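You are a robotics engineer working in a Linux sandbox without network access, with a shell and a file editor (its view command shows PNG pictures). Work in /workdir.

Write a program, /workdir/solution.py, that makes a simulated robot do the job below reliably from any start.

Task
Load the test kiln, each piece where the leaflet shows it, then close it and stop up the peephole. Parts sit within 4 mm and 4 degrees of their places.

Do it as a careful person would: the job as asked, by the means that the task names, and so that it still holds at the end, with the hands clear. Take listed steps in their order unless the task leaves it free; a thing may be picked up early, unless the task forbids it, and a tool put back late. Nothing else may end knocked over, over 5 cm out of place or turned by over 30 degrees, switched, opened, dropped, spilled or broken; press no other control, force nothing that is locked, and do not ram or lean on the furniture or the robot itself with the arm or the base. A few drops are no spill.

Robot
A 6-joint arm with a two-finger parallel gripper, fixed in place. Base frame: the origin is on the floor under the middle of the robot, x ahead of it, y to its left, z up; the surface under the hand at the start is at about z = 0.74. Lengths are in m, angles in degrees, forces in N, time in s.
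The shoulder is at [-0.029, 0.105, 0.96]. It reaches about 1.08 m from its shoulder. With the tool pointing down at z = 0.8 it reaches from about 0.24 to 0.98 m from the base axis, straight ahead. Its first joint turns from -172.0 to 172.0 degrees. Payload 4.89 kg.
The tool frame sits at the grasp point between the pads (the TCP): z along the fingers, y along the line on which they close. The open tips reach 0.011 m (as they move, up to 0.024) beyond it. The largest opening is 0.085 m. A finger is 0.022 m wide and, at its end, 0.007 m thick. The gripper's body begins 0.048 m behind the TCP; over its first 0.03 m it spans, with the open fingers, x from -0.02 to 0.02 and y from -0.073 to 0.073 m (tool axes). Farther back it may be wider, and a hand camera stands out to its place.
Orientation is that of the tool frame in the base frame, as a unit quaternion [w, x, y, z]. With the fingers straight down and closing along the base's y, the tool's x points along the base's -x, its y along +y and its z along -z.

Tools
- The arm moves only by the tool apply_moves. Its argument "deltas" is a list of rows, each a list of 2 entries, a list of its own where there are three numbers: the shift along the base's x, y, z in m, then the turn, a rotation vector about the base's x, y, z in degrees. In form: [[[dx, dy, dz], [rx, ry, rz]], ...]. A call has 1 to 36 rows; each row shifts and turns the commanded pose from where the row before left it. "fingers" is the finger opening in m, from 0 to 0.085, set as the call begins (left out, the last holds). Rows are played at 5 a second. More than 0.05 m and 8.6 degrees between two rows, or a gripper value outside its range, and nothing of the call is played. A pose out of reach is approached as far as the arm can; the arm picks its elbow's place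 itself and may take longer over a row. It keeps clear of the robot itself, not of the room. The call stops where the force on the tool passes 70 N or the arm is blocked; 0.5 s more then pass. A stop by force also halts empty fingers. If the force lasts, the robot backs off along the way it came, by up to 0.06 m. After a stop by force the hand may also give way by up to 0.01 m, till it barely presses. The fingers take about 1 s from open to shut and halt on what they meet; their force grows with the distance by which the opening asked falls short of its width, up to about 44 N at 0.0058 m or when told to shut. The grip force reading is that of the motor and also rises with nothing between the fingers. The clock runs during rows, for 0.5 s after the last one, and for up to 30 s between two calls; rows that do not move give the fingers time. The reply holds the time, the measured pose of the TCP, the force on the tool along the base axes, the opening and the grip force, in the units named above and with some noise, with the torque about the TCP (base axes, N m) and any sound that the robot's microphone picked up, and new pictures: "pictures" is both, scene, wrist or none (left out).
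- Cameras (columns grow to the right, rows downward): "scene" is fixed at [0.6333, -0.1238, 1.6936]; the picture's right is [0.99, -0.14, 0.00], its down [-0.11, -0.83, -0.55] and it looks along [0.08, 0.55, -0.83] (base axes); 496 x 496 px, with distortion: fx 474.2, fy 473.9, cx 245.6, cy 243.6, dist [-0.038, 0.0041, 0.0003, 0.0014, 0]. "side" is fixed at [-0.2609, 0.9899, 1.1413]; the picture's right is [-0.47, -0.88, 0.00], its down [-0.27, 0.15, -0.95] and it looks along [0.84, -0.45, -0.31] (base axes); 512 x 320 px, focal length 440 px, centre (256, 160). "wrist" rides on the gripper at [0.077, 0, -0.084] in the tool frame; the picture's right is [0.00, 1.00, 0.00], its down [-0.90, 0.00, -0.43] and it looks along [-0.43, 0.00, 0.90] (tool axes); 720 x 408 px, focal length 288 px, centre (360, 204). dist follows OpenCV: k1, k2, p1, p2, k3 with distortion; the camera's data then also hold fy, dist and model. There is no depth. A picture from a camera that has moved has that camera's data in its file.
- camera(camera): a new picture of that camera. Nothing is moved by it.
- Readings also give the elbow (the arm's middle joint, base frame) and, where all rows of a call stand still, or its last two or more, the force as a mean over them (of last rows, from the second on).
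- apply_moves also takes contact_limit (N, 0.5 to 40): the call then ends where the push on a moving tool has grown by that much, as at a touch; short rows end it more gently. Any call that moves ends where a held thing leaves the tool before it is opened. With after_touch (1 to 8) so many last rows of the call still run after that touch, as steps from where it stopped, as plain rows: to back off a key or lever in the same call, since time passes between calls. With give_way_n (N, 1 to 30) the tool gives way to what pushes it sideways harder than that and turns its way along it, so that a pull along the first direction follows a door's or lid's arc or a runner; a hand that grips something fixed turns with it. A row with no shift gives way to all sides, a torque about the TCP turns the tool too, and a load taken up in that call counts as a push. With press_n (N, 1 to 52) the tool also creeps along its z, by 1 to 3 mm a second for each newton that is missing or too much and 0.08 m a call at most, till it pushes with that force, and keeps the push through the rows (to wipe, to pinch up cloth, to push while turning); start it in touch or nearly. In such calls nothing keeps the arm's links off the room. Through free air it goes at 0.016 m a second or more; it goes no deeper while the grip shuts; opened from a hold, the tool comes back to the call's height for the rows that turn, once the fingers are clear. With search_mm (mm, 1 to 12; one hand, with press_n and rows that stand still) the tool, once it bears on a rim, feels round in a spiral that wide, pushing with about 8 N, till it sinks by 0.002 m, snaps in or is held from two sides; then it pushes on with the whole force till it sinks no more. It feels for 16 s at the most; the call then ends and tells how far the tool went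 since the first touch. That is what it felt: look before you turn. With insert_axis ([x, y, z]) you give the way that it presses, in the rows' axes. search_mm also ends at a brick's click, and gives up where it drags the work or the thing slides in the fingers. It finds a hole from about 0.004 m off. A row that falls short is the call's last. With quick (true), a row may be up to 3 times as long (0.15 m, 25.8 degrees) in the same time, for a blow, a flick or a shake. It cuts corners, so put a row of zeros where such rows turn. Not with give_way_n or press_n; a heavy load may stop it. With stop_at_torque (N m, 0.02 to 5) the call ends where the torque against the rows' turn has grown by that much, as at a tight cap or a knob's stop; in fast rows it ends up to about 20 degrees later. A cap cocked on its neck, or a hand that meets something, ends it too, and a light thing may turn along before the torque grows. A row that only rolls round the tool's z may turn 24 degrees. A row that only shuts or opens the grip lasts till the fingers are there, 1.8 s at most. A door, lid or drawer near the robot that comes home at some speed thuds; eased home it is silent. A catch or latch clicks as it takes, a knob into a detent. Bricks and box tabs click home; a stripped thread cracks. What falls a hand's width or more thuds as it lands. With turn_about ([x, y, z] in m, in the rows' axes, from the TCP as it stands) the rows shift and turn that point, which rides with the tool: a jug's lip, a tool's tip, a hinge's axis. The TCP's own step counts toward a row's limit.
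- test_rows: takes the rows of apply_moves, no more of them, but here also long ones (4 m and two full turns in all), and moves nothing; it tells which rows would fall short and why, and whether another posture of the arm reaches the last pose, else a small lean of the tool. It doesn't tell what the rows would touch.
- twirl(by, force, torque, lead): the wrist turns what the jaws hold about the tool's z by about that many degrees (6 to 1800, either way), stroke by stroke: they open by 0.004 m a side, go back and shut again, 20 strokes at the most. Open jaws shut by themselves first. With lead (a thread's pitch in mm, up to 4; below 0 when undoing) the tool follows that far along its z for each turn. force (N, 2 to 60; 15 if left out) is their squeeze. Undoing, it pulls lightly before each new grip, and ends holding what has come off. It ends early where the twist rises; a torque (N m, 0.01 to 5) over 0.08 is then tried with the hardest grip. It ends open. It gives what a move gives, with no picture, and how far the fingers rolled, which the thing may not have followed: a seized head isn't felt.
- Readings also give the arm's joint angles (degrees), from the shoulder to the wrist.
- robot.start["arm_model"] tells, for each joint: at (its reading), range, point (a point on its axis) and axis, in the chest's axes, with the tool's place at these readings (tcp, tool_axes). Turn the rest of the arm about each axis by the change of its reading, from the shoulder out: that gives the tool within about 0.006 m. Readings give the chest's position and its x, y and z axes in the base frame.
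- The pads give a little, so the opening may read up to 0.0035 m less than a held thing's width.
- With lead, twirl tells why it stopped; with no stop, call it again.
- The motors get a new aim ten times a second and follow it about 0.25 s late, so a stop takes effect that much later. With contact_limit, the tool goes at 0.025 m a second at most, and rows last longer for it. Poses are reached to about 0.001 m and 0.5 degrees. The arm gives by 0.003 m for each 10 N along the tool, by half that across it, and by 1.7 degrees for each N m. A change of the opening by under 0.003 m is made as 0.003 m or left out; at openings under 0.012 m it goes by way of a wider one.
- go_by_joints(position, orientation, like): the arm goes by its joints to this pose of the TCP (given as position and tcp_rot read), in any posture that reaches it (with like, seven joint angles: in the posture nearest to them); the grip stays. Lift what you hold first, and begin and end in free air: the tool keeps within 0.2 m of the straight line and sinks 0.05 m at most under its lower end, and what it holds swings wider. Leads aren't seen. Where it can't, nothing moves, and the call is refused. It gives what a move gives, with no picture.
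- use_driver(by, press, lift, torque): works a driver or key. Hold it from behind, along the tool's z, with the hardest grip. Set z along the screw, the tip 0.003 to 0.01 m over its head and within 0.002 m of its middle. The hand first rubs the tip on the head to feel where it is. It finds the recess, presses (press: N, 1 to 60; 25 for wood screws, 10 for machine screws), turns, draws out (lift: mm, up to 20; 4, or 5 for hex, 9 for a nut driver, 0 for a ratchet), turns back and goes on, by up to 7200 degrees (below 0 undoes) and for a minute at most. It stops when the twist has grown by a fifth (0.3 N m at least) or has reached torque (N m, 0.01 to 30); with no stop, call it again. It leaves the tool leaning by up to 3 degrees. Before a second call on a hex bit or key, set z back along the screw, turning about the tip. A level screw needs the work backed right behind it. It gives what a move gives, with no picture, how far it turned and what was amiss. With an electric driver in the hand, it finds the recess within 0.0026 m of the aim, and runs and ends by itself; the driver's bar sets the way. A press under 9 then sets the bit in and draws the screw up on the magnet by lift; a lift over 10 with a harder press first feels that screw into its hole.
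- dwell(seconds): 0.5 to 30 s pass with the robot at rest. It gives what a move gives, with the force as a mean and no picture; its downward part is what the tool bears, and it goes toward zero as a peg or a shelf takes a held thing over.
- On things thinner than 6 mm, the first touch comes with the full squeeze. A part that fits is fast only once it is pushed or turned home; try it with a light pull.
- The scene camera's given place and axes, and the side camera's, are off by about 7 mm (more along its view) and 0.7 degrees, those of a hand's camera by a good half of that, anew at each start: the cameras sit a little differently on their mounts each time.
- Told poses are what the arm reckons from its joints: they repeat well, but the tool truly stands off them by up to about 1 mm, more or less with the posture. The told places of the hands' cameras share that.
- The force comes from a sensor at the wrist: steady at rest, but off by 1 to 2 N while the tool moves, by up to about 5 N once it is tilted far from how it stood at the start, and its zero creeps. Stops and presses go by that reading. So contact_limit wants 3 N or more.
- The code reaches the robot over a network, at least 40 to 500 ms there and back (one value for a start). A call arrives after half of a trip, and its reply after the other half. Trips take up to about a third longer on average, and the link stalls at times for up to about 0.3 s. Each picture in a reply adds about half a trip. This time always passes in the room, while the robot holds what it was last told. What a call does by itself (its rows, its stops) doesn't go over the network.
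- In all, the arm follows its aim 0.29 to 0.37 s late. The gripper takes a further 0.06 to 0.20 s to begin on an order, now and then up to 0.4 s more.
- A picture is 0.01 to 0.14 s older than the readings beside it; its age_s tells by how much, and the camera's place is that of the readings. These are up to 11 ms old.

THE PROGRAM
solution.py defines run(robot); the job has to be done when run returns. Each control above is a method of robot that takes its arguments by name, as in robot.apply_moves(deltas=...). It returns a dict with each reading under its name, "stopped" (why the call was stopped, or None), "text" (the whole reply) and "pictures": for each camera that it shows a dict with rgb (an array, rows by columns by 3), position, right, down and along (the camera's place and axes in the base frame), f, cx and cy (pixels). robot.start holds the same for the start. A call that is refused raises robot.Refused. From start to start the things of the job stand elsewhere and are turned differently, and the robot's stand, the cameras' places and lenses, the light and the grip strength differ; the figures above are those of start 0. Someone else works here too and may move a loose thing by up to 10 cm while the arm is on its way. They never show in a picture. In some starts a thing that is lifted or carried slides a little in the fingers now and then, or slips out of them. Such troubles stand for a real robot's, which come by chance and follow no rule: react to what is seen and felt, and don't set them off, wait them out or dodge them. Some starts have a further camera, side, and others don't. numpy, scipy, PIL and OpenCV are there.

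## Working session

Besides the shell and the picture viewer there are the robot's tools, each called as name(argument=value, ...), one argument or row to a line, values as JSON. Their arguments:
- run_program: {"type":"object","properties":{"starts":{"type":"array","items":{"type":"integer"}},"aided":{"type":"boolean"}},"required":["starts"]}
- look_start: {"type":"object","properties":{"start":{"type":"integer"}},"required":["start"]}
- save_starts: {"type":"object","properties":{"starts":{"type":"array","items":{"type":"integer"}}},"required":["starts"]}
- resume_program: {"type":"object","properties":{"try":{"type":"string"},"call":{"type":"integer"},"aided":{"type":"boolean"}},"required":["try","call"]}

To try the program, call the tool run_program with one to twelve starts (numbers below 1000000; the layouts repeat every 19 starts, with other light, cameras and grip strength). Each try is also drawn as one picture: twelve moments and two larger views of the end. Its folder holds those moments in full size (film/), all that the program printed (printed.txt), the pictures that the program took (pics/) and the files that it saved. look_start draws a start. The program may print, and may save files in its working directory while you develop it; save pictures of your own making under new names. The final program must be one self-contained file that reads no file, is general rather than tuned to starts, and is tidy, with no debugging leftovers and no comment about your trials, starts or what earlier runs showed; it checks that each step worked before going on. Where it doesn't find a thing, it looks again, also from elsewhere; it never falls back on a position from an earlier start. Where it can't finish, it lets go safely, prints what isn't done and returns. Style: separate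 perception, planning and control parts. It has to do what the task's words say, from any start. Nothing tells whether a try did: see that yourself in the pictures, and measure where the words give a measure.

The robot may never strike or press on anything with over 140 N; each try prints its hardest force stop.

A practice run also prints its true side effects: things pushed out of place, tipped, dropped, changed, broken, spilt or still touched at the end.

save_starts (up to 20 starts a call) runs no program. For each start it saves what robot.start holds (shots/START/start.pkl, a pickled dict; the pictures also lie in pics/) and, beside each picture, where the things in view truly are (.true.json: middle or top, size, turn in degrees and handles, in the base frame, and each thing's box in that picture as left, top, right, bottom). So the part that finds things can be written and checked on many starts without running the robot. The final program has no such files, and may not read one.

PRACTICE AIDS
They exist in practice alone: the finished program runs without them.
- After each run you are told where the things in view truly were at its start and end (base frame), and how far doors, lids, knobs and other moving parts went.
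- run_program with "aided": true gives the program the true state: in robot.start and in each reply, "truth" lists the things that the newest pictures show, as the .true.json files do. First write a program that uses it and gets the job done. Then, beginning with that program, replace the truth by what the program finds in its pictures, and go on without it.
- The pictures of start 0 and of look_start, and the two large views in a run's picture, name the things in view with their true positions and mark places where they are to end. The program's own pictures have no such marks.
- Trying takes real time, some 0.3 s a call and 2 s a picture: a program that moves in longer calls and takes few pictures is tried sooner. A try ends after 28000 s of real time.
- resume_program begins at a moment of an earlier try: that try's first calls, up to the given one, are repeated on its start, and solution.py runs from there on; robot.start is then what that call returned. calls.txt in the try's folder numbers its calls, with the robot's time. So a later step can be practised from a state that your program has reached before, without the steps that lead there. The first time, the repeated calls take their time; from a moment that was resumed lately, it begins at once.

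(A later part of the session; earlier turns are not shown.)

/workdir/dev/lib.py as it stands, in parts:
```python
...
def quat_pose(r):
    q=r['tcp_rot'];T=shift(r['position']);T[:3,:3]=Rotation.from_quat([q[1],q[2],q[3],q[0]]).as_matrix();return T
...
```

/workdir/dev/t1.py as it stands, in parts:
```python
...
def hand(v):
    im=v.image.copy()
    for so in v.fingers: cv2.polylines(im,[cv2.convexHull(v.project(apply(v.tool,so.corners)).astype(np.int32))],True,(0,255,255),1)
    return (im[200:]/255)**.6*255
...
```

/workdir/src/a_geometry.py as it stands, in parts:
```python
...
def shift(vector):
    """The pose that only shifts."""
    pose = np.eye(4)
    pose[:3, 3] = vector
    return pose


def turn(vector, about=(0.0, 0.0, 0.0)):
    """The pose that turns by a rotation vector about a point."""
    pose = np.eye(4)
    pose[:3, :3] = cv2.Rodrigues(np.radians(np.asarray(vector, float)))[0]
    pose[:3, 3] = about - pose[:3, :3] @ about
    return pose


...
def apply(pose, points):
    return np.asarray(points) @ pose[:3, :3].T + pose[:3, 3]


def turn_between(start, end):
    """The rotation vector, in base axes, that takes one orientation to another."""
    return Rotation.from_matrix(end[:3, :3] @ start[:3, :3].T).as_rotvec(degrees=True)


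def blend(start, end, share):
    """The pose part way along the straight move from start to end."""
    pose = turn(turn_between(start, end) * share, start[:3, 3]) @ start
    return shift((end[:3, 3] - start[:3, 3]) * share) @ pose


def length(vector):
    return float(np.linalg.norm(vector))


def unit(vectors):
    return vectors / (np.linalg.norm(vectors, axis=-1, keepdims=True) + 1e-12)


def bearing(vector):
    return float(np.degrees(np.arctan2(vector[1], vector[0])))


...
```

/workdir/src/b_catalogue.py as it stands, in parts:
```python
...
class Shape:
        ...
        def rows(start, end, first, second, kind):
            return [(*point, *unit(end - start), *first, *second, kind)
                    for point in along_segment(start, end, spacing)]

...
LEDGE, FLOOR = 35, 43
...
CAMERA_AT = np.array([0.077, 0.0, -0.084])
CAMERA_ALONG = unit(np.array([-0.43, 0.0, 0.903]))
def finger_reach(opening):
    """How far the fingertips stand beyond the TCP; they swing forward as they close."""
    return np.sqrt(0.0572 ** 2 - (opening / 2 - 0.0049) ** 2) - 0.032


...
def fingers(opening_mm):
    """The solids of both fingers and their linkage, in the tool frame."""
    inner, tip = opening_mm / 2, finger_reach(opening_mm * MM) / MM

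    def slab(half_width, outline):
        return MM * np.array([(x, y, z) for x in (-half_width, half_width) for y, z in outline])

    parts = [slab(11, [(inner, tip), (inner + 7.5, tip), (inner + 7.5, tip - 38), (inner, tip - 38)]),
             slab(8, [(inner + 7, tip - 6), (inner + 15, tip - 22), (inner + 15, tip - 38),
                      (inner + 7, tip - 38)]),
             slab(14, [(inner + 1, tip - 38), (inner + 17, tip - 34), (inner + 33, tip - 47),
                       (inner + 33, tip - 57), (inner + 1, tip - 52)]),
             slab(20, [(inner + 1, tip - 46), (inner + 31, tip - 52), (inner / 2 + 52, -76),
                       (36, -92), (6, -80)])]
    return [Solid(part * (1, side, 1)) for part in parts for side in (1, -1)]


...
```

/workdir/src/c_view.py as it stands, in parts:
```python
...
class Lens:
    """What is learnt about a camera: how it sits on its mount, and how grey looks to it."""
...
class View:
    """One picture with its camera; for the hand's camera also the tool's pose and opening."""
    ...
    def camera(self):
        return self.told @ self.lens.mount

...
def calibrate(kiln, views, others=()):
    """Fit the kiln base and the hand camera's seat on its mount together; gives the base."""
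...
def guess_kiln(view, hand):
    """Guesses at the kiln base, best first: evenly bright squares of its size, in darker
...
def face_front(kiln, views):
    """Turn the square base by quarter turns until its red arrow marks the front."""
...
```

View /workdir/view/b.png

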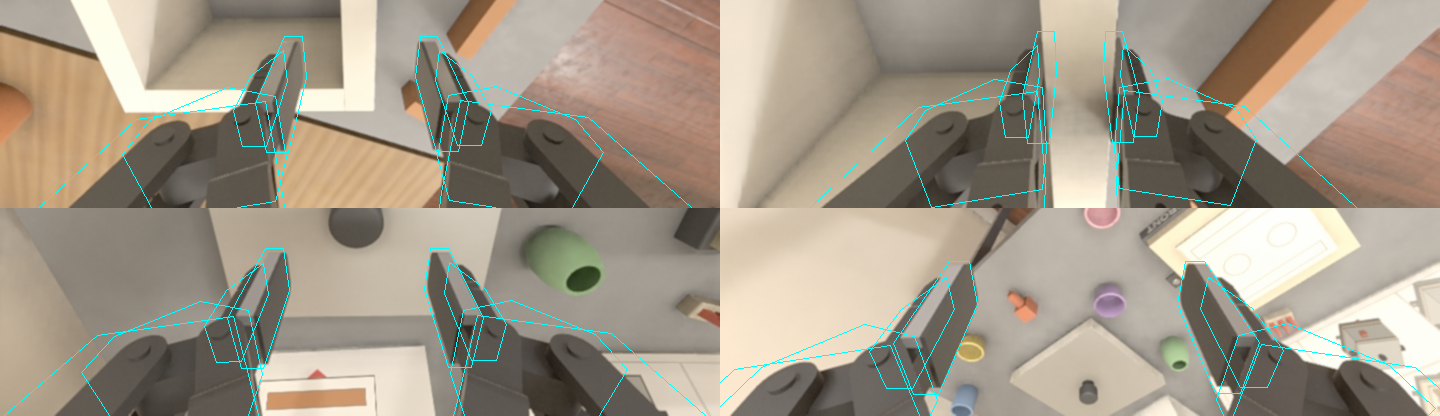

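```bash
cd /workdir && python3 - <<'EOF'
s=open('/workdir/src/b_catalogue.py').read()
s=s.replace("return np.sqrt(0.0572 ** 2 - (opening / 2 - 0.0049) ** 2) - 0.032","return 0.92 * np.sqrt(0.0572 ** 2 - (opening / 2 - 0.0049) ** 2) - 0.0286")
s=s.replace("""[(inner + 7, tip - 6), (inner + 15, tip - 22), (inner + 15, tip - 38),
                      (inner + 7, tip - 38)]""","""[(inner + 7, tip - 1), (inner + 15, tip - 16), (inner + 16, tip - 38),
                      (inner + 7, tip - 38)]""")
open('/workdir/src/b_catalogue.py','w').write(s)
EOF
cat > src/e_arm.py <<'EOF'
# ======================================================================================
# Planning
# ======================================================================================

class Kinematics:
    """The six joints of the arm, in the posture that it starts in (elbow up, wrist outward)."""

    def __init__(self, start):
        model = start["arm_model"]
        point, axis = np.array(model["point"]), np.array(model["axis"])
        self.hub = np.array(start["chest position"]) + point[0]
        self.upper = length(np.cross(point[3] - point[1], axis[1]))
        self.fore = length(np.cross(point[4] - point[3], axis[1]))
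        self.aside = (point[5] - point[0]) @ axis[1]
        self.wrist = (point[5] - point[6]) @ axis[5]
        self.hand = (np.array(model["tcp"]) - point[5]) @ axis[6]
        self.limits = np.delete(np.array(model["range"]), 2, axis=0)

    def joints(self, pose, spare=0.0):
        """The joint angles for a tool pose, or None; `spare` is the reach to keep in hand."""
        x, z = pose[:3, 0], pose[:3, 2]
        centre = pose[:3, 3] - self.hand * z - self.hub
        radius = np.hypot(centre[0], centre[1])
        if radius < 0.3:
            return None
        pan = np.arctan2(centre[1], centre[0]) - np.arcsin(self.aside / radius)
        out, side = np.array([np.cos(pan), np.sin(pan), 0]), np.array([-np.sin(pan), np.cos(pan), 0])
        link = unit(np.cross(z, side))
        wrist = centre - self.wrist * link
        stretch = length(wrist)
        if stretch > self.upper + self.fore - spare:
            return None
        elbow = np.arccos((stretch ** 2 - self.upper ** 2 - self.fore ** 2) / (2 * self.upper * self.fore))
        lift = (np.arctan2(wrist @ out, wrist[2])
                - np.arctan2(self.fore * np.sin(elbow), self.upper + self.fore * np.cos(elbow)))
        pitch = np.arctan2(-link[2], link @ out)
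        roll = np.arctan2(np.cross(x, link) @ z, -link @ x)
        angles = np.degrees([pan, lift, elbow, lift + elbow - pitch, np.arccos(z @ side), roll])
        inside = (angles > self.limits[:, 0]) & (angles < self.limits[:, 1])
        return angles if inside.all() else None

    def reaches(self, pose, spare=6 * MM):
        """Whether the pose is in reach with some stretch and some roll to spare."""
        angles = self.joints(pose, spare)
        return angles is not None and abs(angles[5]) < self.limits[5, 1] - 1000 * spare

    def pose(self, angles):
        pan, lift, elbow, bend, swing, roll = np.radians(angles)
        out, side = np.array([np.cos(pan), np.sin(pan), 0]), np.array([-np.sin(pan), np.cos(pan), 0])
        link = np.cos(lift + elbow - bend) * out - np.sin(lift + elbow - bend) * Z
        z = np.cos(swing) * side + np.sin(swing) * np.cross(side, link)
        x = -np.cos(roll) * link - np.sin(roll) * np.cross(z, link)
        pose = shift(self.hub + self.upper * (np.sin(lift) * out + np.cos(lift) * Z)
                     + self.fore * (np.sin(lift + elbow) * out + np.cos(lift + elbow) * Z)
                     + self.aside * side + self.wrist * link + self.hand * z)
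        pose[:3, :3] = np.c_[x, np.cross(z, x), z]
        return pose

    def sweep(self, start, end):
        """Poses from start to end with all joints turning evenly, so that none meets its stop."""
        first, last = self.joints(start, -5 * MM), self.joints(end)
        if first is None or last is None:
            return [start, end]
        count = 2 + int(max(length(end[:3, 3] - start[:3, 3]) / 0.03, np.abs(last - first).max() / 10))
        inner = [self.pose(first + (last - first) * share) for share in np.linspace(0, 1, count)[1:-1]]
        return [start, *inner, end]


def hand_pose(place, heading, lean=0.0):
    """Fingers down and the camera facing the heading; a lean tips the fingers that way too."""
    return shift(place) @ turn(heading * Z) @ turn((180 - lean) * Y)


def viewpoint(target, heading, lean, distance):
    """The tool pose whose camera shows the target in the part of the picture free of fingers."""
    pose = hand_pose((0, 0, 0), heading, lean)
    sight = apply(turn(14 * Y), CAMERA_ALONG)
    return shift(target - apply(pose, CAMERA_AT + distance * sight)) @ pose


EOF
python3 - <<'EOF'
s=open('/workdir/src/e_arm.py').read()
s=s.replace("""        elbow = np.arccos((stretch ** 2 - self.upper ** 2 - self.fore ** 2) / (2 * self.upper * self.fore))
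""","""        elbow = np.arccos(min((stretch ** 2 - self.upper ** 2 - self.fore ** 2)
                              / (2 * self.upper * self.fore), 0.999))
""")
open('/workdir/src/e_arm.py','w').write(s)
EOF
cat > src/g_control.py <<'EOF'
# ======================================================================================
# Control
# ======================================================================================

class Trouble(Exception):
    """A step went wrong in a way that another attempt may mend."""


def row_between(start, end):
    return [(end[:3, 3] - start[:3, 3]).tolist(), turn_between(start, end).tolist()]


def rows_along(poses, step):
    """Rows that follow the poses, `step` apart at most, with a soft start and a soft stop."""
    costs = [max(length(b[:3, 3] - a[:3, 3]) / step, length(turn_between(a, b)) / 7.5, 1e-6)
             for a, b in itertools.pairwise(poses)]
    marks = np.r_[0, np.cumsum(costs)]
    for count in itertools.count(1):
        speeds = np.minimum(np.minimum(np.arange(1, count + 1), np.arange(count, 0, -1)) / 3, 1)
        if speeds.sum() >= marks[-1]:
            break
    places = np.interp(np.cumsum(speeds) / speeds.sum() * marks[-1], marks, np.arange(len(poses)))
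    legs = np.minimum(places.astype(int), len(poses) - 2)
    stops = [blend(poses[leg], poses[leg + 1], place - leg) for leg, place in zip(legs, places)]
    return [row_between(a, b) for a, b in itertools.pairwise([poses[0], *stops])]


class Arm:
    """Moves, grips and pictures. Every move starts from the measured pose."""

    STILL = [[0, 0, 0], [0, 0, 0]]

    def __init__(self, robot):
        self.robot = robot
        self.reading = robot.start
        self.lens = Lens()

    @property
    def pose(self):
        pose = shift(self.reading["position"])
        pose[:3, :3] = Rotation.from_quat(np.roll(self.reading["tcp_rot"], -1)).as_matrix()
        return pose

    @property
    def opening(self):
        return self.reading["gripper_width"]

    def play(self, rows, **options):
        """Play rows until they end or are stopped; tells whether they were stopped."""
        for first in range(0, len(rows), 36):
            self.reading = self.robot.apply_moves(deltas=rows[first:first + 36], **options)
            if self.reading["stopped"]:
                return True
        return False

    def follow(self, poses, step=0.04, opening=None):
        """Go through the poses in free air and end precisely at the last."""
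        options = {} if opening is None else {"fingers": float(opening)}
        goal = poses[-1]
        for _ in range(3):
            if self.play(rows_along([self.pose, *poses], step), **options):
                raise Trouble(f"a move was stopped ({self.reading['stopped']})")
            miss = max(length(goal[:3, 3] - self.pose[:3, 3]) / MM, 2 * length(turn_between(self.pose, goal)))
            if miss < 0.8:
                return
            if miss > 30:
                break
            poses, options = [goal], {}
        if miss > 4:
            raise Trouble("the arm did not get to its pose")

    def look(self):
        picture = self.robot.camera(camera="wrist")["pictures"]["wrist"]
        return View(picture, self.lens, self.pose, self.opening)


EOF
cat > dev/hook.py <<'EOF'

# ---- dev hook
import pickle, traceback, time
class _Log:
    def __init__(s, robot): s._r = robot; s.start = robot.start; s.Refused = robot.Refused; s.shots = []; s.last = robot.start; s.n = 0
    def __getattr__(s, name):
        f = getattr(s._r, name)
        def call(**kw):
            r = f(**kw); s.n += 1
            if 'position' in r: s.last = r
            for cam, p in (r.get('pictures') or {}).items():
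                s.shots.append(dict(cam=cam, pic=p, n=s.n, r={k: s.last[k] for k in ('position', 'tcp_rot', 'gripper_width', 't')}, truth=r.get('truth')))
            return r
        return call
_run = run
def run(robot):
    global _L
    _L = _Log(robot)
    try: _run(_L)
    finally: pickle.dump((robot.start, _L.shots), open('log.pkl', 'wb'))
EOF
cat > dev/collect.py <<'EOF'
def run(robot):
    arm = Arm(robot); kin = Kinematics(robot.start)
    def visit(options):
        for p in options:
            if kin.reaches(p):
                arm.follow(kin.sweep(arm.pose, p), opening=.085); return arm.look()
        print('unreachable')
    scene = View(robot.start['pictures']['scene'], Lens())
    k = guess_kiln(scene, arm.pose[:3, 3])[0]
    h = bearing(k.pose[:3, 3]); c = apply(k.pose, FLOOR * MM * Z)
    v = visit(viewpoint(c, h, lean, .36) for lean in (0, 10, 20))
    k = guess_kiln(v, arm.pose[:3, 3])[0]; k = face_front(k, [v]); c = apply(k.pose, FLOOR * MM * Z); h = bearing(k.pose[:, 1])
    views = [v]
    for dh, lean, d in ((-140, -15, .25), (-70, 0, .26), (0, -12, .24), (70, 0, .26), (140, -15, .25)):
        views.append(visit(viewpoint(c, h + dh, lean + more, d) for more in (0, 8, -8, 16, -16)))
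    for x, dh, lean in ((-.2, 0, 30), (-.45, 15, 5), (-.2, 0, 0), (.2, 0, 0), (.45, -15, 5), (.25, 0, 30)):
        visit(hand_pose(apply(k.pose, (x, -.07 - back, .31)), h + dh, lean + more) for back, more in ((0, 0), (0, 6), (.03, 6), (.06, 10), (.1, 15)))
    k = calibrate(k, [v for v in views if v]); k = face_front(k, views)
    print(k.pose[:3, 3].round(4), round(bearing(k.pose[:, 0]), 2), (arm.lens.mount[:3, 3] / MM).round(1), turn_between(np.eye(4), arm.lens.mount).round(2))
EOF
cat src/*.py dev/collect.py dev/hook.py > solution.py && python3 - <<'EOF'
exec(open('/workdir/dev/lib.py').read())
s=pickle.load(open('/workdir/shots/3/start.pkl','rb'));k=Kinematics(s);print(vars(k))
T=hand_pose((.6,.4,.9),100,20);q=k.joints(T);print(q,np.abs(k.pose(q)-T).max(),k.joints(quat_pose(s)),s['joint angles'])
print(hand_pose((0,0,0),0,20).round(2), finger_reach(.085), finger_reach(0.01))
EOF
```

```text
{'hub': array([0.06, 0.  , 0.96]), 'upper': 0.42499005110455185, 'fore': 0.39199979412537655, 'aside': np.float64(0.13393976), 'wrist': np.float64(0.09998219999999997), 'hand': np.float64(0.24204830000000002), 'limits': array([[-170.,  170.],
       [ -95.,  112.],
       [   2.,  164.],
       [ -66.,  273.],
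       [-170.,  170.],
       [-175.,  175.]])}
[ 17.78323594  29.01565464  92.40687978 124.24441217  70.19200022
 -81.72396797] 0.01462569976647543 [ 4.59200598 -3.18684644 97.43137669 94.24453024 90.          4.59200598] [4.6, -4.6, 0.0, 100.6, 96.0, 90.0, 4.6]
[[-0.94  0.    0.34  0.  ]
 [ 0.    1.    0.    0.  ]
 [-0.34  0.   -0.94  0.  ]
 [ 0.    0.    0.    1.  ]] 0.011057015924045524 0.024023919580358134
```

run_program(
  starts=[0,1,2,3,4,5,6,7,8,9,10,11],
)

```text
start 0: the program ran to its end; ended at 56 s after 38 calls; force stops 0; side effects: none; picture: runs/007_start0/film.png
truly, at the start (base frame, m): kiln prop middle [0.279, 0.694, 0.759], turned -51.0 degrees; kiln shelf middle [0.428, 0.6, 0.744], turned -33.0 degrees; kiln prop middle [0.294, 0.756, 0.759], turned -37.0 degrees; kiln shelf middle [0.559, 0.717, 0.744], turned -69.0 degrees; pink unfired dish middle [0.462, 0.508, 0.751], turned 83.0 degrees; yellow unfired dish middle [0.915, 0.125, 0.751], turned -119.0 degrees; blue unfired cup middle [0.666, 0.334, 0.759], turned 7.0 degrees; green unfired vase middle [0.6, 0.371, 0.761], turned -79.0 degrees; purple unfired bowl middle [0.796, 0.455, 0.754], turned 132.0 degrees; witness cone pack middle [0.755, 0.244, 0.758], turned 66.0 degrees; kiln wall section middle [0.459, 0.925, 0.795], turned 78.0 degrees; kiln lid middle [0.937, 0.351, 0.766], turned 155.0 degrees; peephole bung middle [0.836, 0.231, 0.752], turned 45.0 degrees
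truly, at the end (base frame, m): kiln prop middle [0.279, 0.694, 0.759], turned -51.0 degrees; kiln shelf middle [0.428, 0.6, 0.744], turned -33.0 degrees; kiln prop middle [0.294, 0.756, 0.759], turned -37.0 degrees; kiln shelf middle [0.559, 0.717, 0.744], turned -69.0 degrees; pink unfired dish middle [0.462, 0.508, 0.751], turned 83.0 degrees; yellow unfired dish middle [0.915, 0.125, 0.751], turned -119.0 degrees; blue unfired cup middle [0.666, 0.334, 0.759], turned 7.0 degrees; green unfired vase middle [0.6, 0.371, 0.761], turned -79.0 degrees; purple unfired bowl middle [0.796, 0.455, 0.754], turned 132.0 degrees; witness cone pack middle [0.755, 0.244, 0.758], turned 66.0 degrees; kiln wall section middle [0.459, 0.925, 0.795], turned 78.0 degrees; kiln lid middle [0.937, 0.351, 0.766], turned 155.0 degrees; peephole bung middle [0.836, 0.231, 0.752], turned 45.0 degrees
[0.6438 0.5591 0.7393] -45.02 [-1.5  1.1  6.8] [-0.15  0.08  0.09]

start 1: the program ran to its end; ended at 48 s after 28 calls; force stops 0; side effects: none; picture: runs/007_start1/film.png
truly, at the start (base frame, m): kiln prop middle [0.284, 0.848, 0.759], turned -43.0 degrees; kiln shelf middle [0.344, 0.685, 0.744], turned -48.0 degrees; kiln prop middle [0.261, 0.782, 0.759], turned 143.0 degrees; kiln shelf middle [0.416, 0.621, 0.744], turned -46.0 degrees; pink unfired dish middle [0.544, 0.446, 0.751], turned -59.0 degrees; yellow unfired dish middle [0.767, 0.366, 0.751], turned 135.0 degrees; blue unfired cup middle [0.641, 0.36, 0.759], turned 73.0 degrees; green unfired vase middle [0.722, 0.453, 0.761], turned 24.0 degrees; purple unfired bowl middle [0.794, 0.491, 0.754], turned -21.0 degrees; witness cone pack middle [0.828, 0.245, 0.758], turned -54.0 degrees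; kiln wall section middle [0.431, 0.883, 0.795], turned -42.0 degrees; kiln lid middle [0.963, 0.31, 0.766], turned 55.0 degrees; peephole bung middle [0.839, 0.568, 0.752], turned 53.0 degrees
truly, at the end (base frame, m): kiln prop middle [0.284, 0.848, 0.759], turned -43.0 degrees; kiln shelf middle [0.344, 0.685, 0.744], turned -48.0 degrees; kiln prop middle [0.261, 0.782, 0.759], turned 143.0 degrees; kiln shelf middle [0.416, 0.621, 0.744], turned -46.0 degrees; pink unfired dish middle [0.544, 0.446, 0.751], turned -59.0 degrees; yellow unfired dish middle [0.767, 0.366, 0.751], turned 135.0 degrees; blue unfired cup middle [0.641, 0.36, 0.759], turned 73.0 degrees; green unfired vase middle [0.722, 0.453, 0.761], turned 24.0 degrees; purple unfired bowl middle [0.794, 0.491, 0.754], turned -21.0 degrees; witness cone pack middle [0.828, 0.245, 0.758], turned -54.0 degrees; kiln wall section middle [0.431, 0.883, 0.795], turned -42.0 degrees; kiln lid middle [0.963, 0.31, 0.766], turned 55.0 degrees; peephole bung middle [0.839, 0.568, 0.752], turned 53.0 degrees; kiln loading plan middle [1.077, 0.586, 0.873], turned -63.0 degrees
[0.5935 0.6075 0.7393] -44.9 [-1.1  1.7  1.8] [-0.37  0.12  0.11]

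start 2: the program ran to its end; ended at 50 s after 28 calls; force stops 0; side effects: none; picture: runs/007_start2/film.png
truly, at the start (base frame, m): kiln prop middle [0.23, 0.721, 0.759], turned -30.0 degrees; kiln shelf middle [0.386, 0.714, 0.744], turned -32.0 degrees; kiln prop middle [0.312, 0.805, 0.759], turned 127.0 degrees; kiln shelf middle [0.444, 0.616, 0.744], turned -19.0 degrees; pink unfired dish middle [0.549, 0.44, 0.751], turned -22.0 degrees; yellow unfired dish middle [0.761, 0.4, 0.751], turned -86.0 degrees; blue unfired cup middle [0.614, 0.374, 0.759], turned -101.0 degrees; green unfired vase middle [0.783, 0.213, 0.761], turned -120.0 degrees; purple unfired bowl middle [0.842, 0.48, 0.754], turned -67.0 degrees; witness cone pack middle [0.946, 0.159, 0.758], turned 60.0 degrees; kiln wall section middle [0.521, 0.93, 0.795], turned -37.0 degrees; kiln lid middle [0.963, 0.356, 0.766], turned -48.0 degrees; peephole bung middle [0.849, 0.137, 0.752], turned 22.0 degrees
truly, at the end (base frame, m): kiln prop middle [0.23, 0.721, 0.759], turned -30.0 degrees; kiln shelf middle [0.386, 0.714, 0.744], turned -32.0 degrees; kiln prop middle [0.312, 0.805, 0.759], turned 127.0 degrees; kiln shelf middle [0.444, 0.616, 0.744], turned -19.0 degrees; pink unfired dish middle [0.549, 0.44, 0.751], turned -22.0 degrees; yellow unfired dish middle [0.761, 0.4, 0.751], turned -86.0 degrees; blue unfired cup middle [0.614, 0.374, 0.759], turned -101.0 degrees; green unfired vase middle [0.783, 0.213, 0.761], turned -120.0 degrees; purple unfired bowl middle [0.842, 0.48, 0.754], turned -67.0 degrees; witness cone pack middle [0.946, 0.159, 0.758], turned 60.0 degrees; kiln wall section middle [0.521, 0.93, 0.795], turned -37.0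 degrees; kiln lid middle [0.963, 0.356, 0.766], turned -48.0 degrees; peephole bung middle [0.849, 0.137, 0.752], turned 22.0 degrees
[0.6416 0.5582 0.7346] -46.76 [1.  0.9 0.2] [ 0.08 -0.31 -0.14]

start 3: the program ran to its end; ended at 56 s after 36 calls; force stops 0; side effects: none; picture: runs/007_start3/film.png
truly, at the start (base frame, m): kiln prop middle [0.247, 0.756, 0.759], turned 121.0 degrees; kiln shelf middle [0.365, 0.702, 0.744], turned -53.0 degrees; kiln prop middle [0.278, 0.861, 0.759], turned 125.0 degrees; kiln shelf middle [0.431, 0.617, 0.744], turned -17.0 degrees; pink unfired dish middle [0.521, 0.42, 0.751], turned 78.0 degrees; yellow unfired dish middle [0.591, 0.346, 0.751], turned -9.0 degrees; blue unfired cup middle [0.684, 0.305, 0.759], turned 160.0 degrees; green unfired vase middle [0.779, 0.499, 0.761], turned 84.0 degrees; purple unfired bowl middle [0.654, 0.413, 0.754], turned 135.0 degrees; witness cone pack middle [0.861, 0.142, 0.758], turned -23.0 degrees; kiln wall section middle [0.435, 0.973, 0.795], turned 90.0 degrees; kiln lid middle [0.901, 0.368, 0.766], turned -45.0 degrees; peephole bung middle [0.813, 0.267, 0.752], turned -142.0 degrees
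truly, at the end (base frame, m): kiln prop middle [0.247, 0.756, 0.759], turned 121.0 degrees; kiln shelf middle [0.365, 0.702, 0.744], turned -53.0 degrees; kiln prop middle [0.278, 0.861, 0.759], turned 125.0 degrees; kiln shelf middle [0.431, 0.617, 0.744], turned -17.0 degrees; pink unfired dish middle [0.521, 0.42, 0.751], turned 78.0 degrees; yellow unfired dish middle [0.591, 0.346, 0.751], turned -9.0 degrees; blue unfired cup middle [0.684, 0.305, 0.759], turned 160.0 degrees; green unfired vase middle [0.779, 0.499, 0.761], turned 84.0 degrees; purple unfired bowl middle [0.654, 0.413, 0.754], turned 135.0 degrees; witness cone pack middle [0.861, 0.142, 0.758], turned -23.0 degrees; kiln wall section middle [0.435, 0.973, 0.795], turned 90.0 degrees; kiln lid middle [0.901, 0.368, 0.766], turned -45.0 degrees; peephole bung middle [0.813, 0.267, 0.752], turned -142.0 degrees
[0.6183 0.5909 0.7593] -48.91 [ 14.7  29.  -14.5] [ 3.62 -4.2   2.83]

start 4: the program ran to its end; ended at 55 s after 28 calls; force stops 0; side effects: none; picture: runs/007_start4/film.png
truly, at the start (base frame, m): kiln prop middle [0.278, 0.692, 0.759], turned -59.0 degrees; kiln shelf middle [0.42, 0.616, 0.744], turned -41.0 degrees; kiln prop middle [0.362, 0.716, 0.759], turned -37.0 degrees; kiln shelf middle [0.468, 0.515, 0.744], turned 175.0 degrees; pink unfired dish middle [0.554, 0.406, 0.751], turned -164.0 degrees; yellow unfired dish middle [0.609, 0.354, 0.751], turned -77.0 degrees; blue unfired cup middle [0.72, 0.347, 0.759], turned 175.0 degrees; green unfired vase middle [0.83, 0.2, 0.761], turned -52.0 degrees; purple unfired bowl middle [0.793, 0.658, 0.754], turned -15.0 degrees; witness cone pack middle [0.801, 0.136, 0.758], turned 67.0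 degrees; kiln wall section middle [0.491, 0.817, 0.795], turned -50.0 degrees; kiln lid middle [1.009, 0.31, 0.766], turned -130.0 degrees; peephole bung middle [0.895, 0.082, 0.752], turned -76.0 degrees
truly, at the end (base frame, m): kiln prop middle [0.278, 0.692, 0.759], turned -59.0 degrees; kiln shelf middle [0.42, 0.616, 0.744], turned -41.0 degrees; kiln prop middle [0.362, 0.716, 0.759], turned -37.0 degrees; kiln shelf middle [0.468, 0.515, 0.744], turned 175.0 degrees; pink unfired dish middle [0.554, 0.406, 0.751], turned -164.0 degrees; yellow unfired dish middle [0.609, 0.354, 0.751], turned -77.0 degrees; blue unfired cup middle [0.72, 0.347, 0.759], turned 175.0 degrees; green unfired vase middle [0.83, 0.2, 0.761], turned -52.0 degrees; purple unfired bowl middle [0.793, 0.658, 0.754], turned -15.0 degrees; witness cone pack middle [0.801, 0.136, 0.758], turned 67.0 degrees; kiln wall section middle [0.491, 0.817, 0.795], turned -50.0 degrees; kiln lid middle [1.009, 0.31, 0.766], turned -130.0 degrees; peephole bung middle [0.895, 0.082, 0.752], turned -76.0 degrees
[0.6779 0.5241 0.7398] -44.99 [-0.5  0.5 -4.1] [-0.08  0.22  0.17]

start 5: the program ran to its end; ended at 54 s after 28 calls; force stops 0; side effects: none; picture: runs/007_start5/film.png
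truly, at the start (base frame, m): kiln prop middle [0.243, 0.676, 0.759], turned 39.0 degrees; kiln shelf middle [0.308, 0.642, 0.744], turned -41.0 degrees; kiln prop middle [0.139, 0.771, 0.759], turned -77.0 degrees; kiln shelf middle [0.364, 0.571, 0.744], turned -48.0 degrees; pink unfired dish middle [0.912, 0.181, 0.751], turned -148.0 degrees; yellow unfired dish middle [0.737, 0.485, 0.751], turned 144.0 degrees; blue unfired cup middle [0.785, 0.098, 0.759], turned 142.0 degrees; green unfired vase middle [0.458, 0.461, 0.761], turned 72.0 degrees; purple unfired bowl middle [0.71, 0.262, 0.754], turned -26.0 degrees; witness cone pack middle [0.612, 0.334, 0.758], turned -113.0 degrees; kiln wall section middle [0.378, 0.923, 0.795], turned 72.0 degrees; kiln lid middle [0.846, 0.361, 0.766], turned -35.0 degrees; peephole bung middle [0.529, 0.368, 0.752], turned 43.0 degrees
truly, at the end (base frame, m): kiln prop middle [0.243, 0.676, 0.759], turned 39.0 degrees; kiln shelf middle [0.308, 0.642, 0.744], turned -41.0 degrees; kiln prop middle [0.139, 0.771, 0.759], turned -77.0 degrees; kiln shelf middle [0.364, 0.571, 0.744], turned -48.0 degrees; pink unfired dish middle [0.912, 0.181, 0.751], turned -148.0 degrees; yellow unfired dish middle [0.737, 0.485, 0.751], turned 144.0 degrees; blue unfired cup middle [0.785, 0.098, 0.759], turned 142.0 degrees; green unfired vase middle [0.458, 0.461, 0.761], turned 72.0 degrees; purple unfired bowl middle [0.71, 0.262, 0.754], turned -26.0 degrees; witness cone pack middle [0.612, 0.334, 0.758], turned -113.0 degrees; kiln wall section middle [0.378, 0.923, 0.795], turned 72.0 degrees; kiln lid middle [0.846, 0.361, 0.766], turned -35.0 degrees; peephole bung middle [0.529, 0.368, 0.752], turned 43.0 degrees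; kiln loading plan middle [1.028, 0.548, 0.873], turned -50.0 degrees
[0.5722 0.5591 0.7401] -44.88 [-2.9 -0.6  4.7] [ 0.3   0.06 -0.11]

start 6: the program ran to its end; ended at 52 s after 35 calls; force stops 0; side effects: none; picture: runs/007_start6/film.png
truly, at the start (base frame, m): kiln prop middle [0.191, 0.754, 0.759], turned -40.0 degrees; kiln shelf middle [0.329, 0.698, 0.744], turned -52.0 degrees; kiln prop middle [0.241, 0.815, 0.759], turned 147.0 degrees; kiln shelf middle [0.403, 0.554, 0.744], turned 63.0 degrees; pink unfired dish middle [0.519, 0.465, 0.751], turned 103.0 degrees; yellow unfired dish middle [0.603, 0.38, 0.751], turned 51.0 degrees; blue unfired cup middle [0.734, 0.395, 0.759], turned 0.0 degrees; green unfired vase middle [0.712, 0.709, 0.761], turned 57.0 degrees; purple unfired bowl middle [0.785, 0.241, 0.754], turned -158.0 degrees; witness cone pack middle [0.783, 0.474, 0.758], turned -168.0 degrees; kiln wall section middle [0.451, 0.855, 0.795], turned -39.0 degrees; kiln lid middle [0.948, 0.325, 0.766], turned 45.0 degrees; peephole bung middle [0.643, 0.441, 0.752], turned -45.0 degrees
truly, at the end (base frame, m): kiln prop middle [0.191, 0.754, 0.759], turned -40.0 degrees; kiln shelf middle [0.329, 0.698, 0.744], turned -52.0 degrees; kiln prop middle [0.241, 0.815, 0.759], turned 147.0 degrees; kiln shelf middle [0.403, 0.554, 0.744], turned 63.0 degrees; pink unfired dish middle [0.519, 0.465, 0.751], turned 103.0 degrees; yellow unfired dish middle [0.603, 0.38, 0.751], turned 51.0 degrees; blue unfired cup middle [0.734, 0.395, 0.759], turned 0.0 degrees; green unfired vase middle [0.712, 0.709, 0.761], turned 57.0 degrees; purple unfired bowl middle [0.785, 0.241, 0.754], turned -158.0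 degrees; witness cone pack middle [0.783, 0.474, 0.758], turned -168.0 degrees; kiln wall section middle [0.451, 0.855, 0.795], turned -39.0 degrees; kiln lid middle [0.948, 0.325, 0.766], turned 45.0 degrees; peephole bung middle [0.643, 0.441, 0.752], turned -45.0 degrees
[0.5994 0.5961 0.7423] -46.35 [ 5.8  2.  -7.3] [ 0.57 -0.39 -0.31]

start 7: the program ran to its end; ended at 46 s after 29 calls; force stops 0; side effects: none; picture: runs/007_start7/film.png
truly, at the start (base frame, m): kiln prop middle [0.119, 0.641, 0.759], turned -42.0 degrees; kiln shelf middle [0.2, 0.689, 0.744], turned 59.0 degrees; kiln prop middle [0.092, 0.822, 0.759], turned -13.0 degrees; kiln shelf middle [0.306, 0.614, 0.744], turned -57.0 degrees; pink unfired dish middle [0.5, 0.274, 0.751], turned -69.0 degrees; yellow unfired dish middle [0.372, 0.391, 0.751], turned 7.0 degrees; blue unfired cup middle [0.633, 0.17, 0.759], turned 170.0 degrees; green unfired vase middle [0.667, 0.539, 0.761], turned 152.0 degrees; purple unfired bowl middle [0.3, 0.464, 0.754], turned -114.0 degrees; witness cone pack middle [0.66, 0.094, 0.758], turned 13.0 degrees; kiln wall section middle [0.309, 0.904, 0.795], turned 145.0 degrees; kiln lid middle [0.733, 0.346, 0.766], turned -60.0 degrees; peephole bung middle [0.85, 0.209, 0.752], turned -83.0 degrees
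truly, at the end (base frame, m): kiln prop middle [0.119, 0.641, 0.759], turned -42.0 degrees; kiln shelf middle [0.2, 0.689, 0.744], turned 59.0 degrees; kiln prop middle [0.092, 0.822, 0.759], turned -13.0 degrees; kiln shelf middle [0.306, 0.614, 0.744], turned -57.0 degrees; pink unfired dish middle [0.5, 0.274, 0.751], turned -69.0 degrees; yellow unfired dish middle [0.372, 0.391, 0.751], turned 7.0 degrees; blue unfired cup middle [0.633, 0.17, 0.759], turned 170.0 degrees; green unfired vase middle [0.667, 0.539, 0.761], turned 152.0 degrees; purple unfired bowl middle [0.3, 0.464, 0.754], turned -114.0 degrees; witness cone pack middle [0.66, 0.094, 0.758], turned 13.0 degrees; kiln wall section middle [0.309, 0.904, 0.795], turned 145.0 degrees; kiln lid middle [0.733, 0.346, 0.766], turned -60.0 degrees; peephole bung middle [0.85, 0.209, 0.752], turned -83.0 degrees
[0.4668 0.5243 0.7397] -44.75 [-1.9 -2.1 -5.5] [ 0.08  0.12 -0.09]

start 8: the program ran to its end; ended at 54 s after 28 calls; force stops 0; side effects: none; picture: runs/007_start8/film.png
truly, at the start (base frame, m): kiln prop middle [0.254, 0.719, 0.759], turned -20.0 degrees; kiln shelf middle [0.385, 0.689, 0.744], turned -41.0 degrees; kiln prop middle [0.299, 0.835, 0.759], turned -50.0 degrees; kiln shelf middle [0.442, 0.622, 0.744], turned -48.0 degrees; pink unfired dish middle [0.502, 0.465, 0.751], turned 115.0 degrees; yellow unfired dish middle [0.957, 0.128, 0.751], turned -14.0 degrees; blue unfired cup middle [0.726, 0.383, 0.759], turned -87.0 degrees; green unfired vase middle [0.747, 0.227, 0.761], turned 20.0 degrees; purple unfired bowl middle [0.853, 0.517, 0.754], turned -84.0 degrees; witness cone pack middle [0.836, 0.201, 0.758], turned 109.0 degrees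; kiln wall section middle [0.466, 0.948, 0.795], turned -160.0 degrees; kiln lid middle [0.936, 0.349, 0.766], turned -54.0 degrees; peephole bung middle [0.694, 0.309, 0.752], turned -106.0 degrees
truly, at the end (base frame, m): kiln prop middle [0.254, 0.719, 0.759], turned -20.0 degrees; kiln shelf middle [0.385, 0.689, 0.744], turned -41.0 degrees; kiln prop middle [0.299, 0.835, 0.759], turned -50.0 degrees; kiln shelf middle [0.442, 0.622, 0.744], turned -48.0 degrees; pink unfired dish middle [0.502, 0.465, 0.751], turned 115.0 degrees; yellow unfired dish middle [0.957, 0.128, 0.751], turned -14.0 degrees; blue unfired cup middle [0.726, 0.383, 0.759], turned -87.0 degrees; green unfired vase middle [0.747, 0.227, 0.761], turned 20.0 degrees; purple unfired bowl middle [0.853, 0.517, 0.754], turned -84.0 degrees; witness cone pack middle [0.836, 0.201, 0.758], turned 109.0 degrees; kiln wall section middle [0.466, 0.948, 0.795], turned -160.0 degrees; kiln lid middle [0.936, 0.349, 0.766], turned -54.0 degrees; peephole bung middle [0.694, 0.309, 0.752], turned -106.0 degrees
[0.6559 0.5703 0.7389] -44.75 [ 5.1 -1.2  2.2] [ 0.31  0.28 -0.34]

start 9: the program ran to its end; ended at 61 s after 40 calls; force stops 0; side effects: none; picture: runs/007_start9/film.png
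truly, at the start (base frame, m): kiln prop middle [0.424, 0.741, 0.759], turned -60.0 degrees; kiln shelf middle [0.335, 0.682, 0.744], turned 130.0 degrees; kiln prop middle [0.248, 0.754, 0.759], turned -67.0 degrees; kiln shelf middle [0.524, 0.447, 0.744], turned 35.0 degrees; pink unfired dish middle [0.607, 0.371, 0.751], turned 152.0 degrees; yellow unfired dish middle [0.714, 0.309, 0.751], turned 79.0 degrees; blue unfired cup middle [0.775, 0.165, 0.759], turned -88.0 degrees; green unfired vase middle [0.699, 0.428, 0.761], turned -43.0 degrees; purple unfired bowl middle [0.788, 0.623, 0.754], turned -122.0 degrees; witness cone pack middle [0.764, 0.513, 0.758], turned -143.0 degrees; kiln wall section middle [0.493, 0.932, 0.795], turned 56.0 degrees; kiln lid middle [0.892, 0.378, 0.766], turned 150.0 degrees; peephole bung middle [0.732, 0.218, 0.752], turned 99.0 degrees
truly, at the end (base frame, m): kiln prop middle [0.424, 0.741, 0.759], turned -60.0 degrees; kiln shelf middle [0.335, 0.682, 0.744], turned 130.0 degrees; kiln prop middle [0.248, 0.754, 0.759], turned -67.0 degrees; kiln shelf middle [0.524, 0.447, 0.744], turned 35.0 degrees; pink unfired dish middle [0.607, 0.371, 0.751], turned 152.0 degrees; yellow unfired dish middle [0.714, 0.309, 0.751], turned 79.0 degrees; blue unfired cup middle [0.775, 0.165, 0.759], turned -88.0 degrees; green unfired vase middle [0.699, 0.428, 0.761], turned -43.0 degrees; purple unfired bowl middle [0.788, 0.623, 0.754], turned -122.0 degrees; witness cone pack middle [0.764, 0.513, 0.758], turned -143.0 degrees; kiln wall section middle [0.493, 0.932, 0.795], turned 56.0 degrees; kiln lid middle [0.892, 0.378, 0.766], turned 150.0 degrees; peephole bung middle [0.732, 0.218, 0.752], turned 99.0 degrees
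[0.608  0.5942 0.7397] -45.17 [  2.7   0.8 -11.1] [0.11 0.23 0.37]

start 10: the program ran to its end; ended at 49 s after 33 calls; force stops 0; side effects: none; picture: runs/007_start10/film.png
truly, at the start (base frame, m): kiln prop middle [0.112, 0.722, 0.759], turned 120.0 degrees; kiln shelf middle [0.253, 0.609, 0.744], turned -28.0 degrees; kiln prop middle [0.181, 0.763, 0.759], turned -39.0 degrees; kiln shelf middle [0.343, 0.55, 0.744], turned 118.0 degrees; pink unfired dish middle [0.476, 0.362, 0.751], turned -5.0 degrees; yellow unfired dish middle [0.701, 0.172, 0.751], turned -59.0 degrees; blue unfired cup middle [0.726, 0.459, 0.759], turned -80.0 degrees; green unfired vase middle [0.426, 0.434, 0.761], turned 103.0 degrees; purple unfired bowl middle [0.566, 0.281, 0.754], turned 98.0 degrees; witness cone pack middle [0.64, 0.233, 0.758], turned 65.0 degrees; kiln wall section middle [0.316, 0.865, 0.795], turned 155.0 degrees; kiln lid middle [0.825, 0.331, 0.766], turned 127.0 degrees; peephole bung middle [0.761, 0.075, 0.752], turned 145.0 degrees
truly, at the end (base frame, m): kiln prop middle [0.112, 0.722, 0.759], turned 120.0 degrees; kiln shelf middle [0.253, 0.609, 0.744], turned -28.0 degrees; kiln prop middle [0.181, 0.763, 0.759], turned -39.0 degrees; kiln shelf middle [0.343, 0.55, 0.744], turned 118.0 degrees; pink unfired dish middle [0.476, 0.362, 0.751], turned -5.0 degrees; yellow unfired dish middle [0.701, 0.172, 0.751], turned -59.0 degrees; blue unfired cup middle [0.726, 0.459, 0.759], turned -80.0 degrees; green unfired vase middle [0.426, 0.434, 0.761], turned 103.0 degrees; purple unfired bowl middle [0.566, 0.281, 0.754], turned 98.0 degrees; witness cone pack middle [0.64, 0.233, 0.758], turned 65.0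 degrees; kiln wall section middle [0.316, 0.865, 0.795], turned 155.0 degrees; kiln lid middle [0.825, 0.331, 0.766], turned 127.0 degrees; peephole bung middle [0.761, 0.075, 0.752], turned 145.0 degrees
[0.5363 0.5229 0.7393] -44.82 [-2.8  1.7  2.3] [ 0.31 -0.12 -0.14]

start 11: the program ran to its end; ended at 59 s after 33 calls; force stops 0; side effects: none; picture: runs/007_start11/film.png
truly, at the start (base frame, m): kiln prop middle [0.784, 0.004, 0.759], turned 29.0 degrees; kiln shelf middle [0.615, -0.212, 0.744], turned -125.0 degrees; kiln prop middle [0.696, -0.261, 0.759], turned -136.0 degrees; kiln shelf middle [0.462, -0.307, 0.744], turned -54.0 degrees; pink unfired dish middle [0.345, -0.399, 0.751], turned 60.0 degrees; yellow unfired dish middle [0.114, -0.702, 0.751], turned -37.0 degrees; blue unfired cup middle [0.325, -0.493, 0.759], turned 54.0 degrees; green unfired vase middle [0.244, -0.5, 0.761], turned 133.0 degrees; purple unfired bowl middle [0.608, -0.607, 0.754], turned -46.0 degrees; witness cone pack middle [0.259, -0.835, 0.758], turned -67.0 degrees; kiln wall section middle [0.862, -0.311, 0.795], turned 40.0 degrees; kiln lid middle [0.352, -0.712, 0.766], turned -138.0 degrees; peephole bung middle [0.188, -0.615, 0.752], turned -21.0 degrees
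truly, at the end (base frame, m): kiln prop middle [0.784, 0.004, 0.759], turned 29.0 degrees; kiln shelf middle [0.615, -0.212, 0.744], turned -125.0 degrees; kiln prop middle [0.696, -0.261, 0.759], turned -136.0 degrees; kiln shelf middle [0.462, -0.307, 0.744], turned -54.0 degrees; pink unfired dish middle [0.345, -0.399, 0.751], turned 60.0 degrees; yellow unfired dish middle [0.114, -0.702, 0.751], turned -37.0 degrees; blue unfired cup middle [0.325, -0.493, 0.759], turned 54.0 degrees; green unfired vase middle [0.244, -0.5, 0.761], turned 133.0 degrees; purple unfired bowl middle [0.608, -0.607, 0.754], turned -46.0 degrees; witness cone pack middle [0.259, -0.835, 0.758], turned -67.0 degrees; kiln wall section middle [0.862, -0.311, 0.795], turned 40.0 degrees; kiln lid middle [0.352, -0.712, 0.766], turned -138.0 degrees; peephole bung middle [0.188, -0.615, 0.752], turned -21.0 degrees
[ 0.5298 -0.4622  0.7373] -134.34 [-15.4  -2.   -0.6] [0.2  3.04 0.1 ]
```

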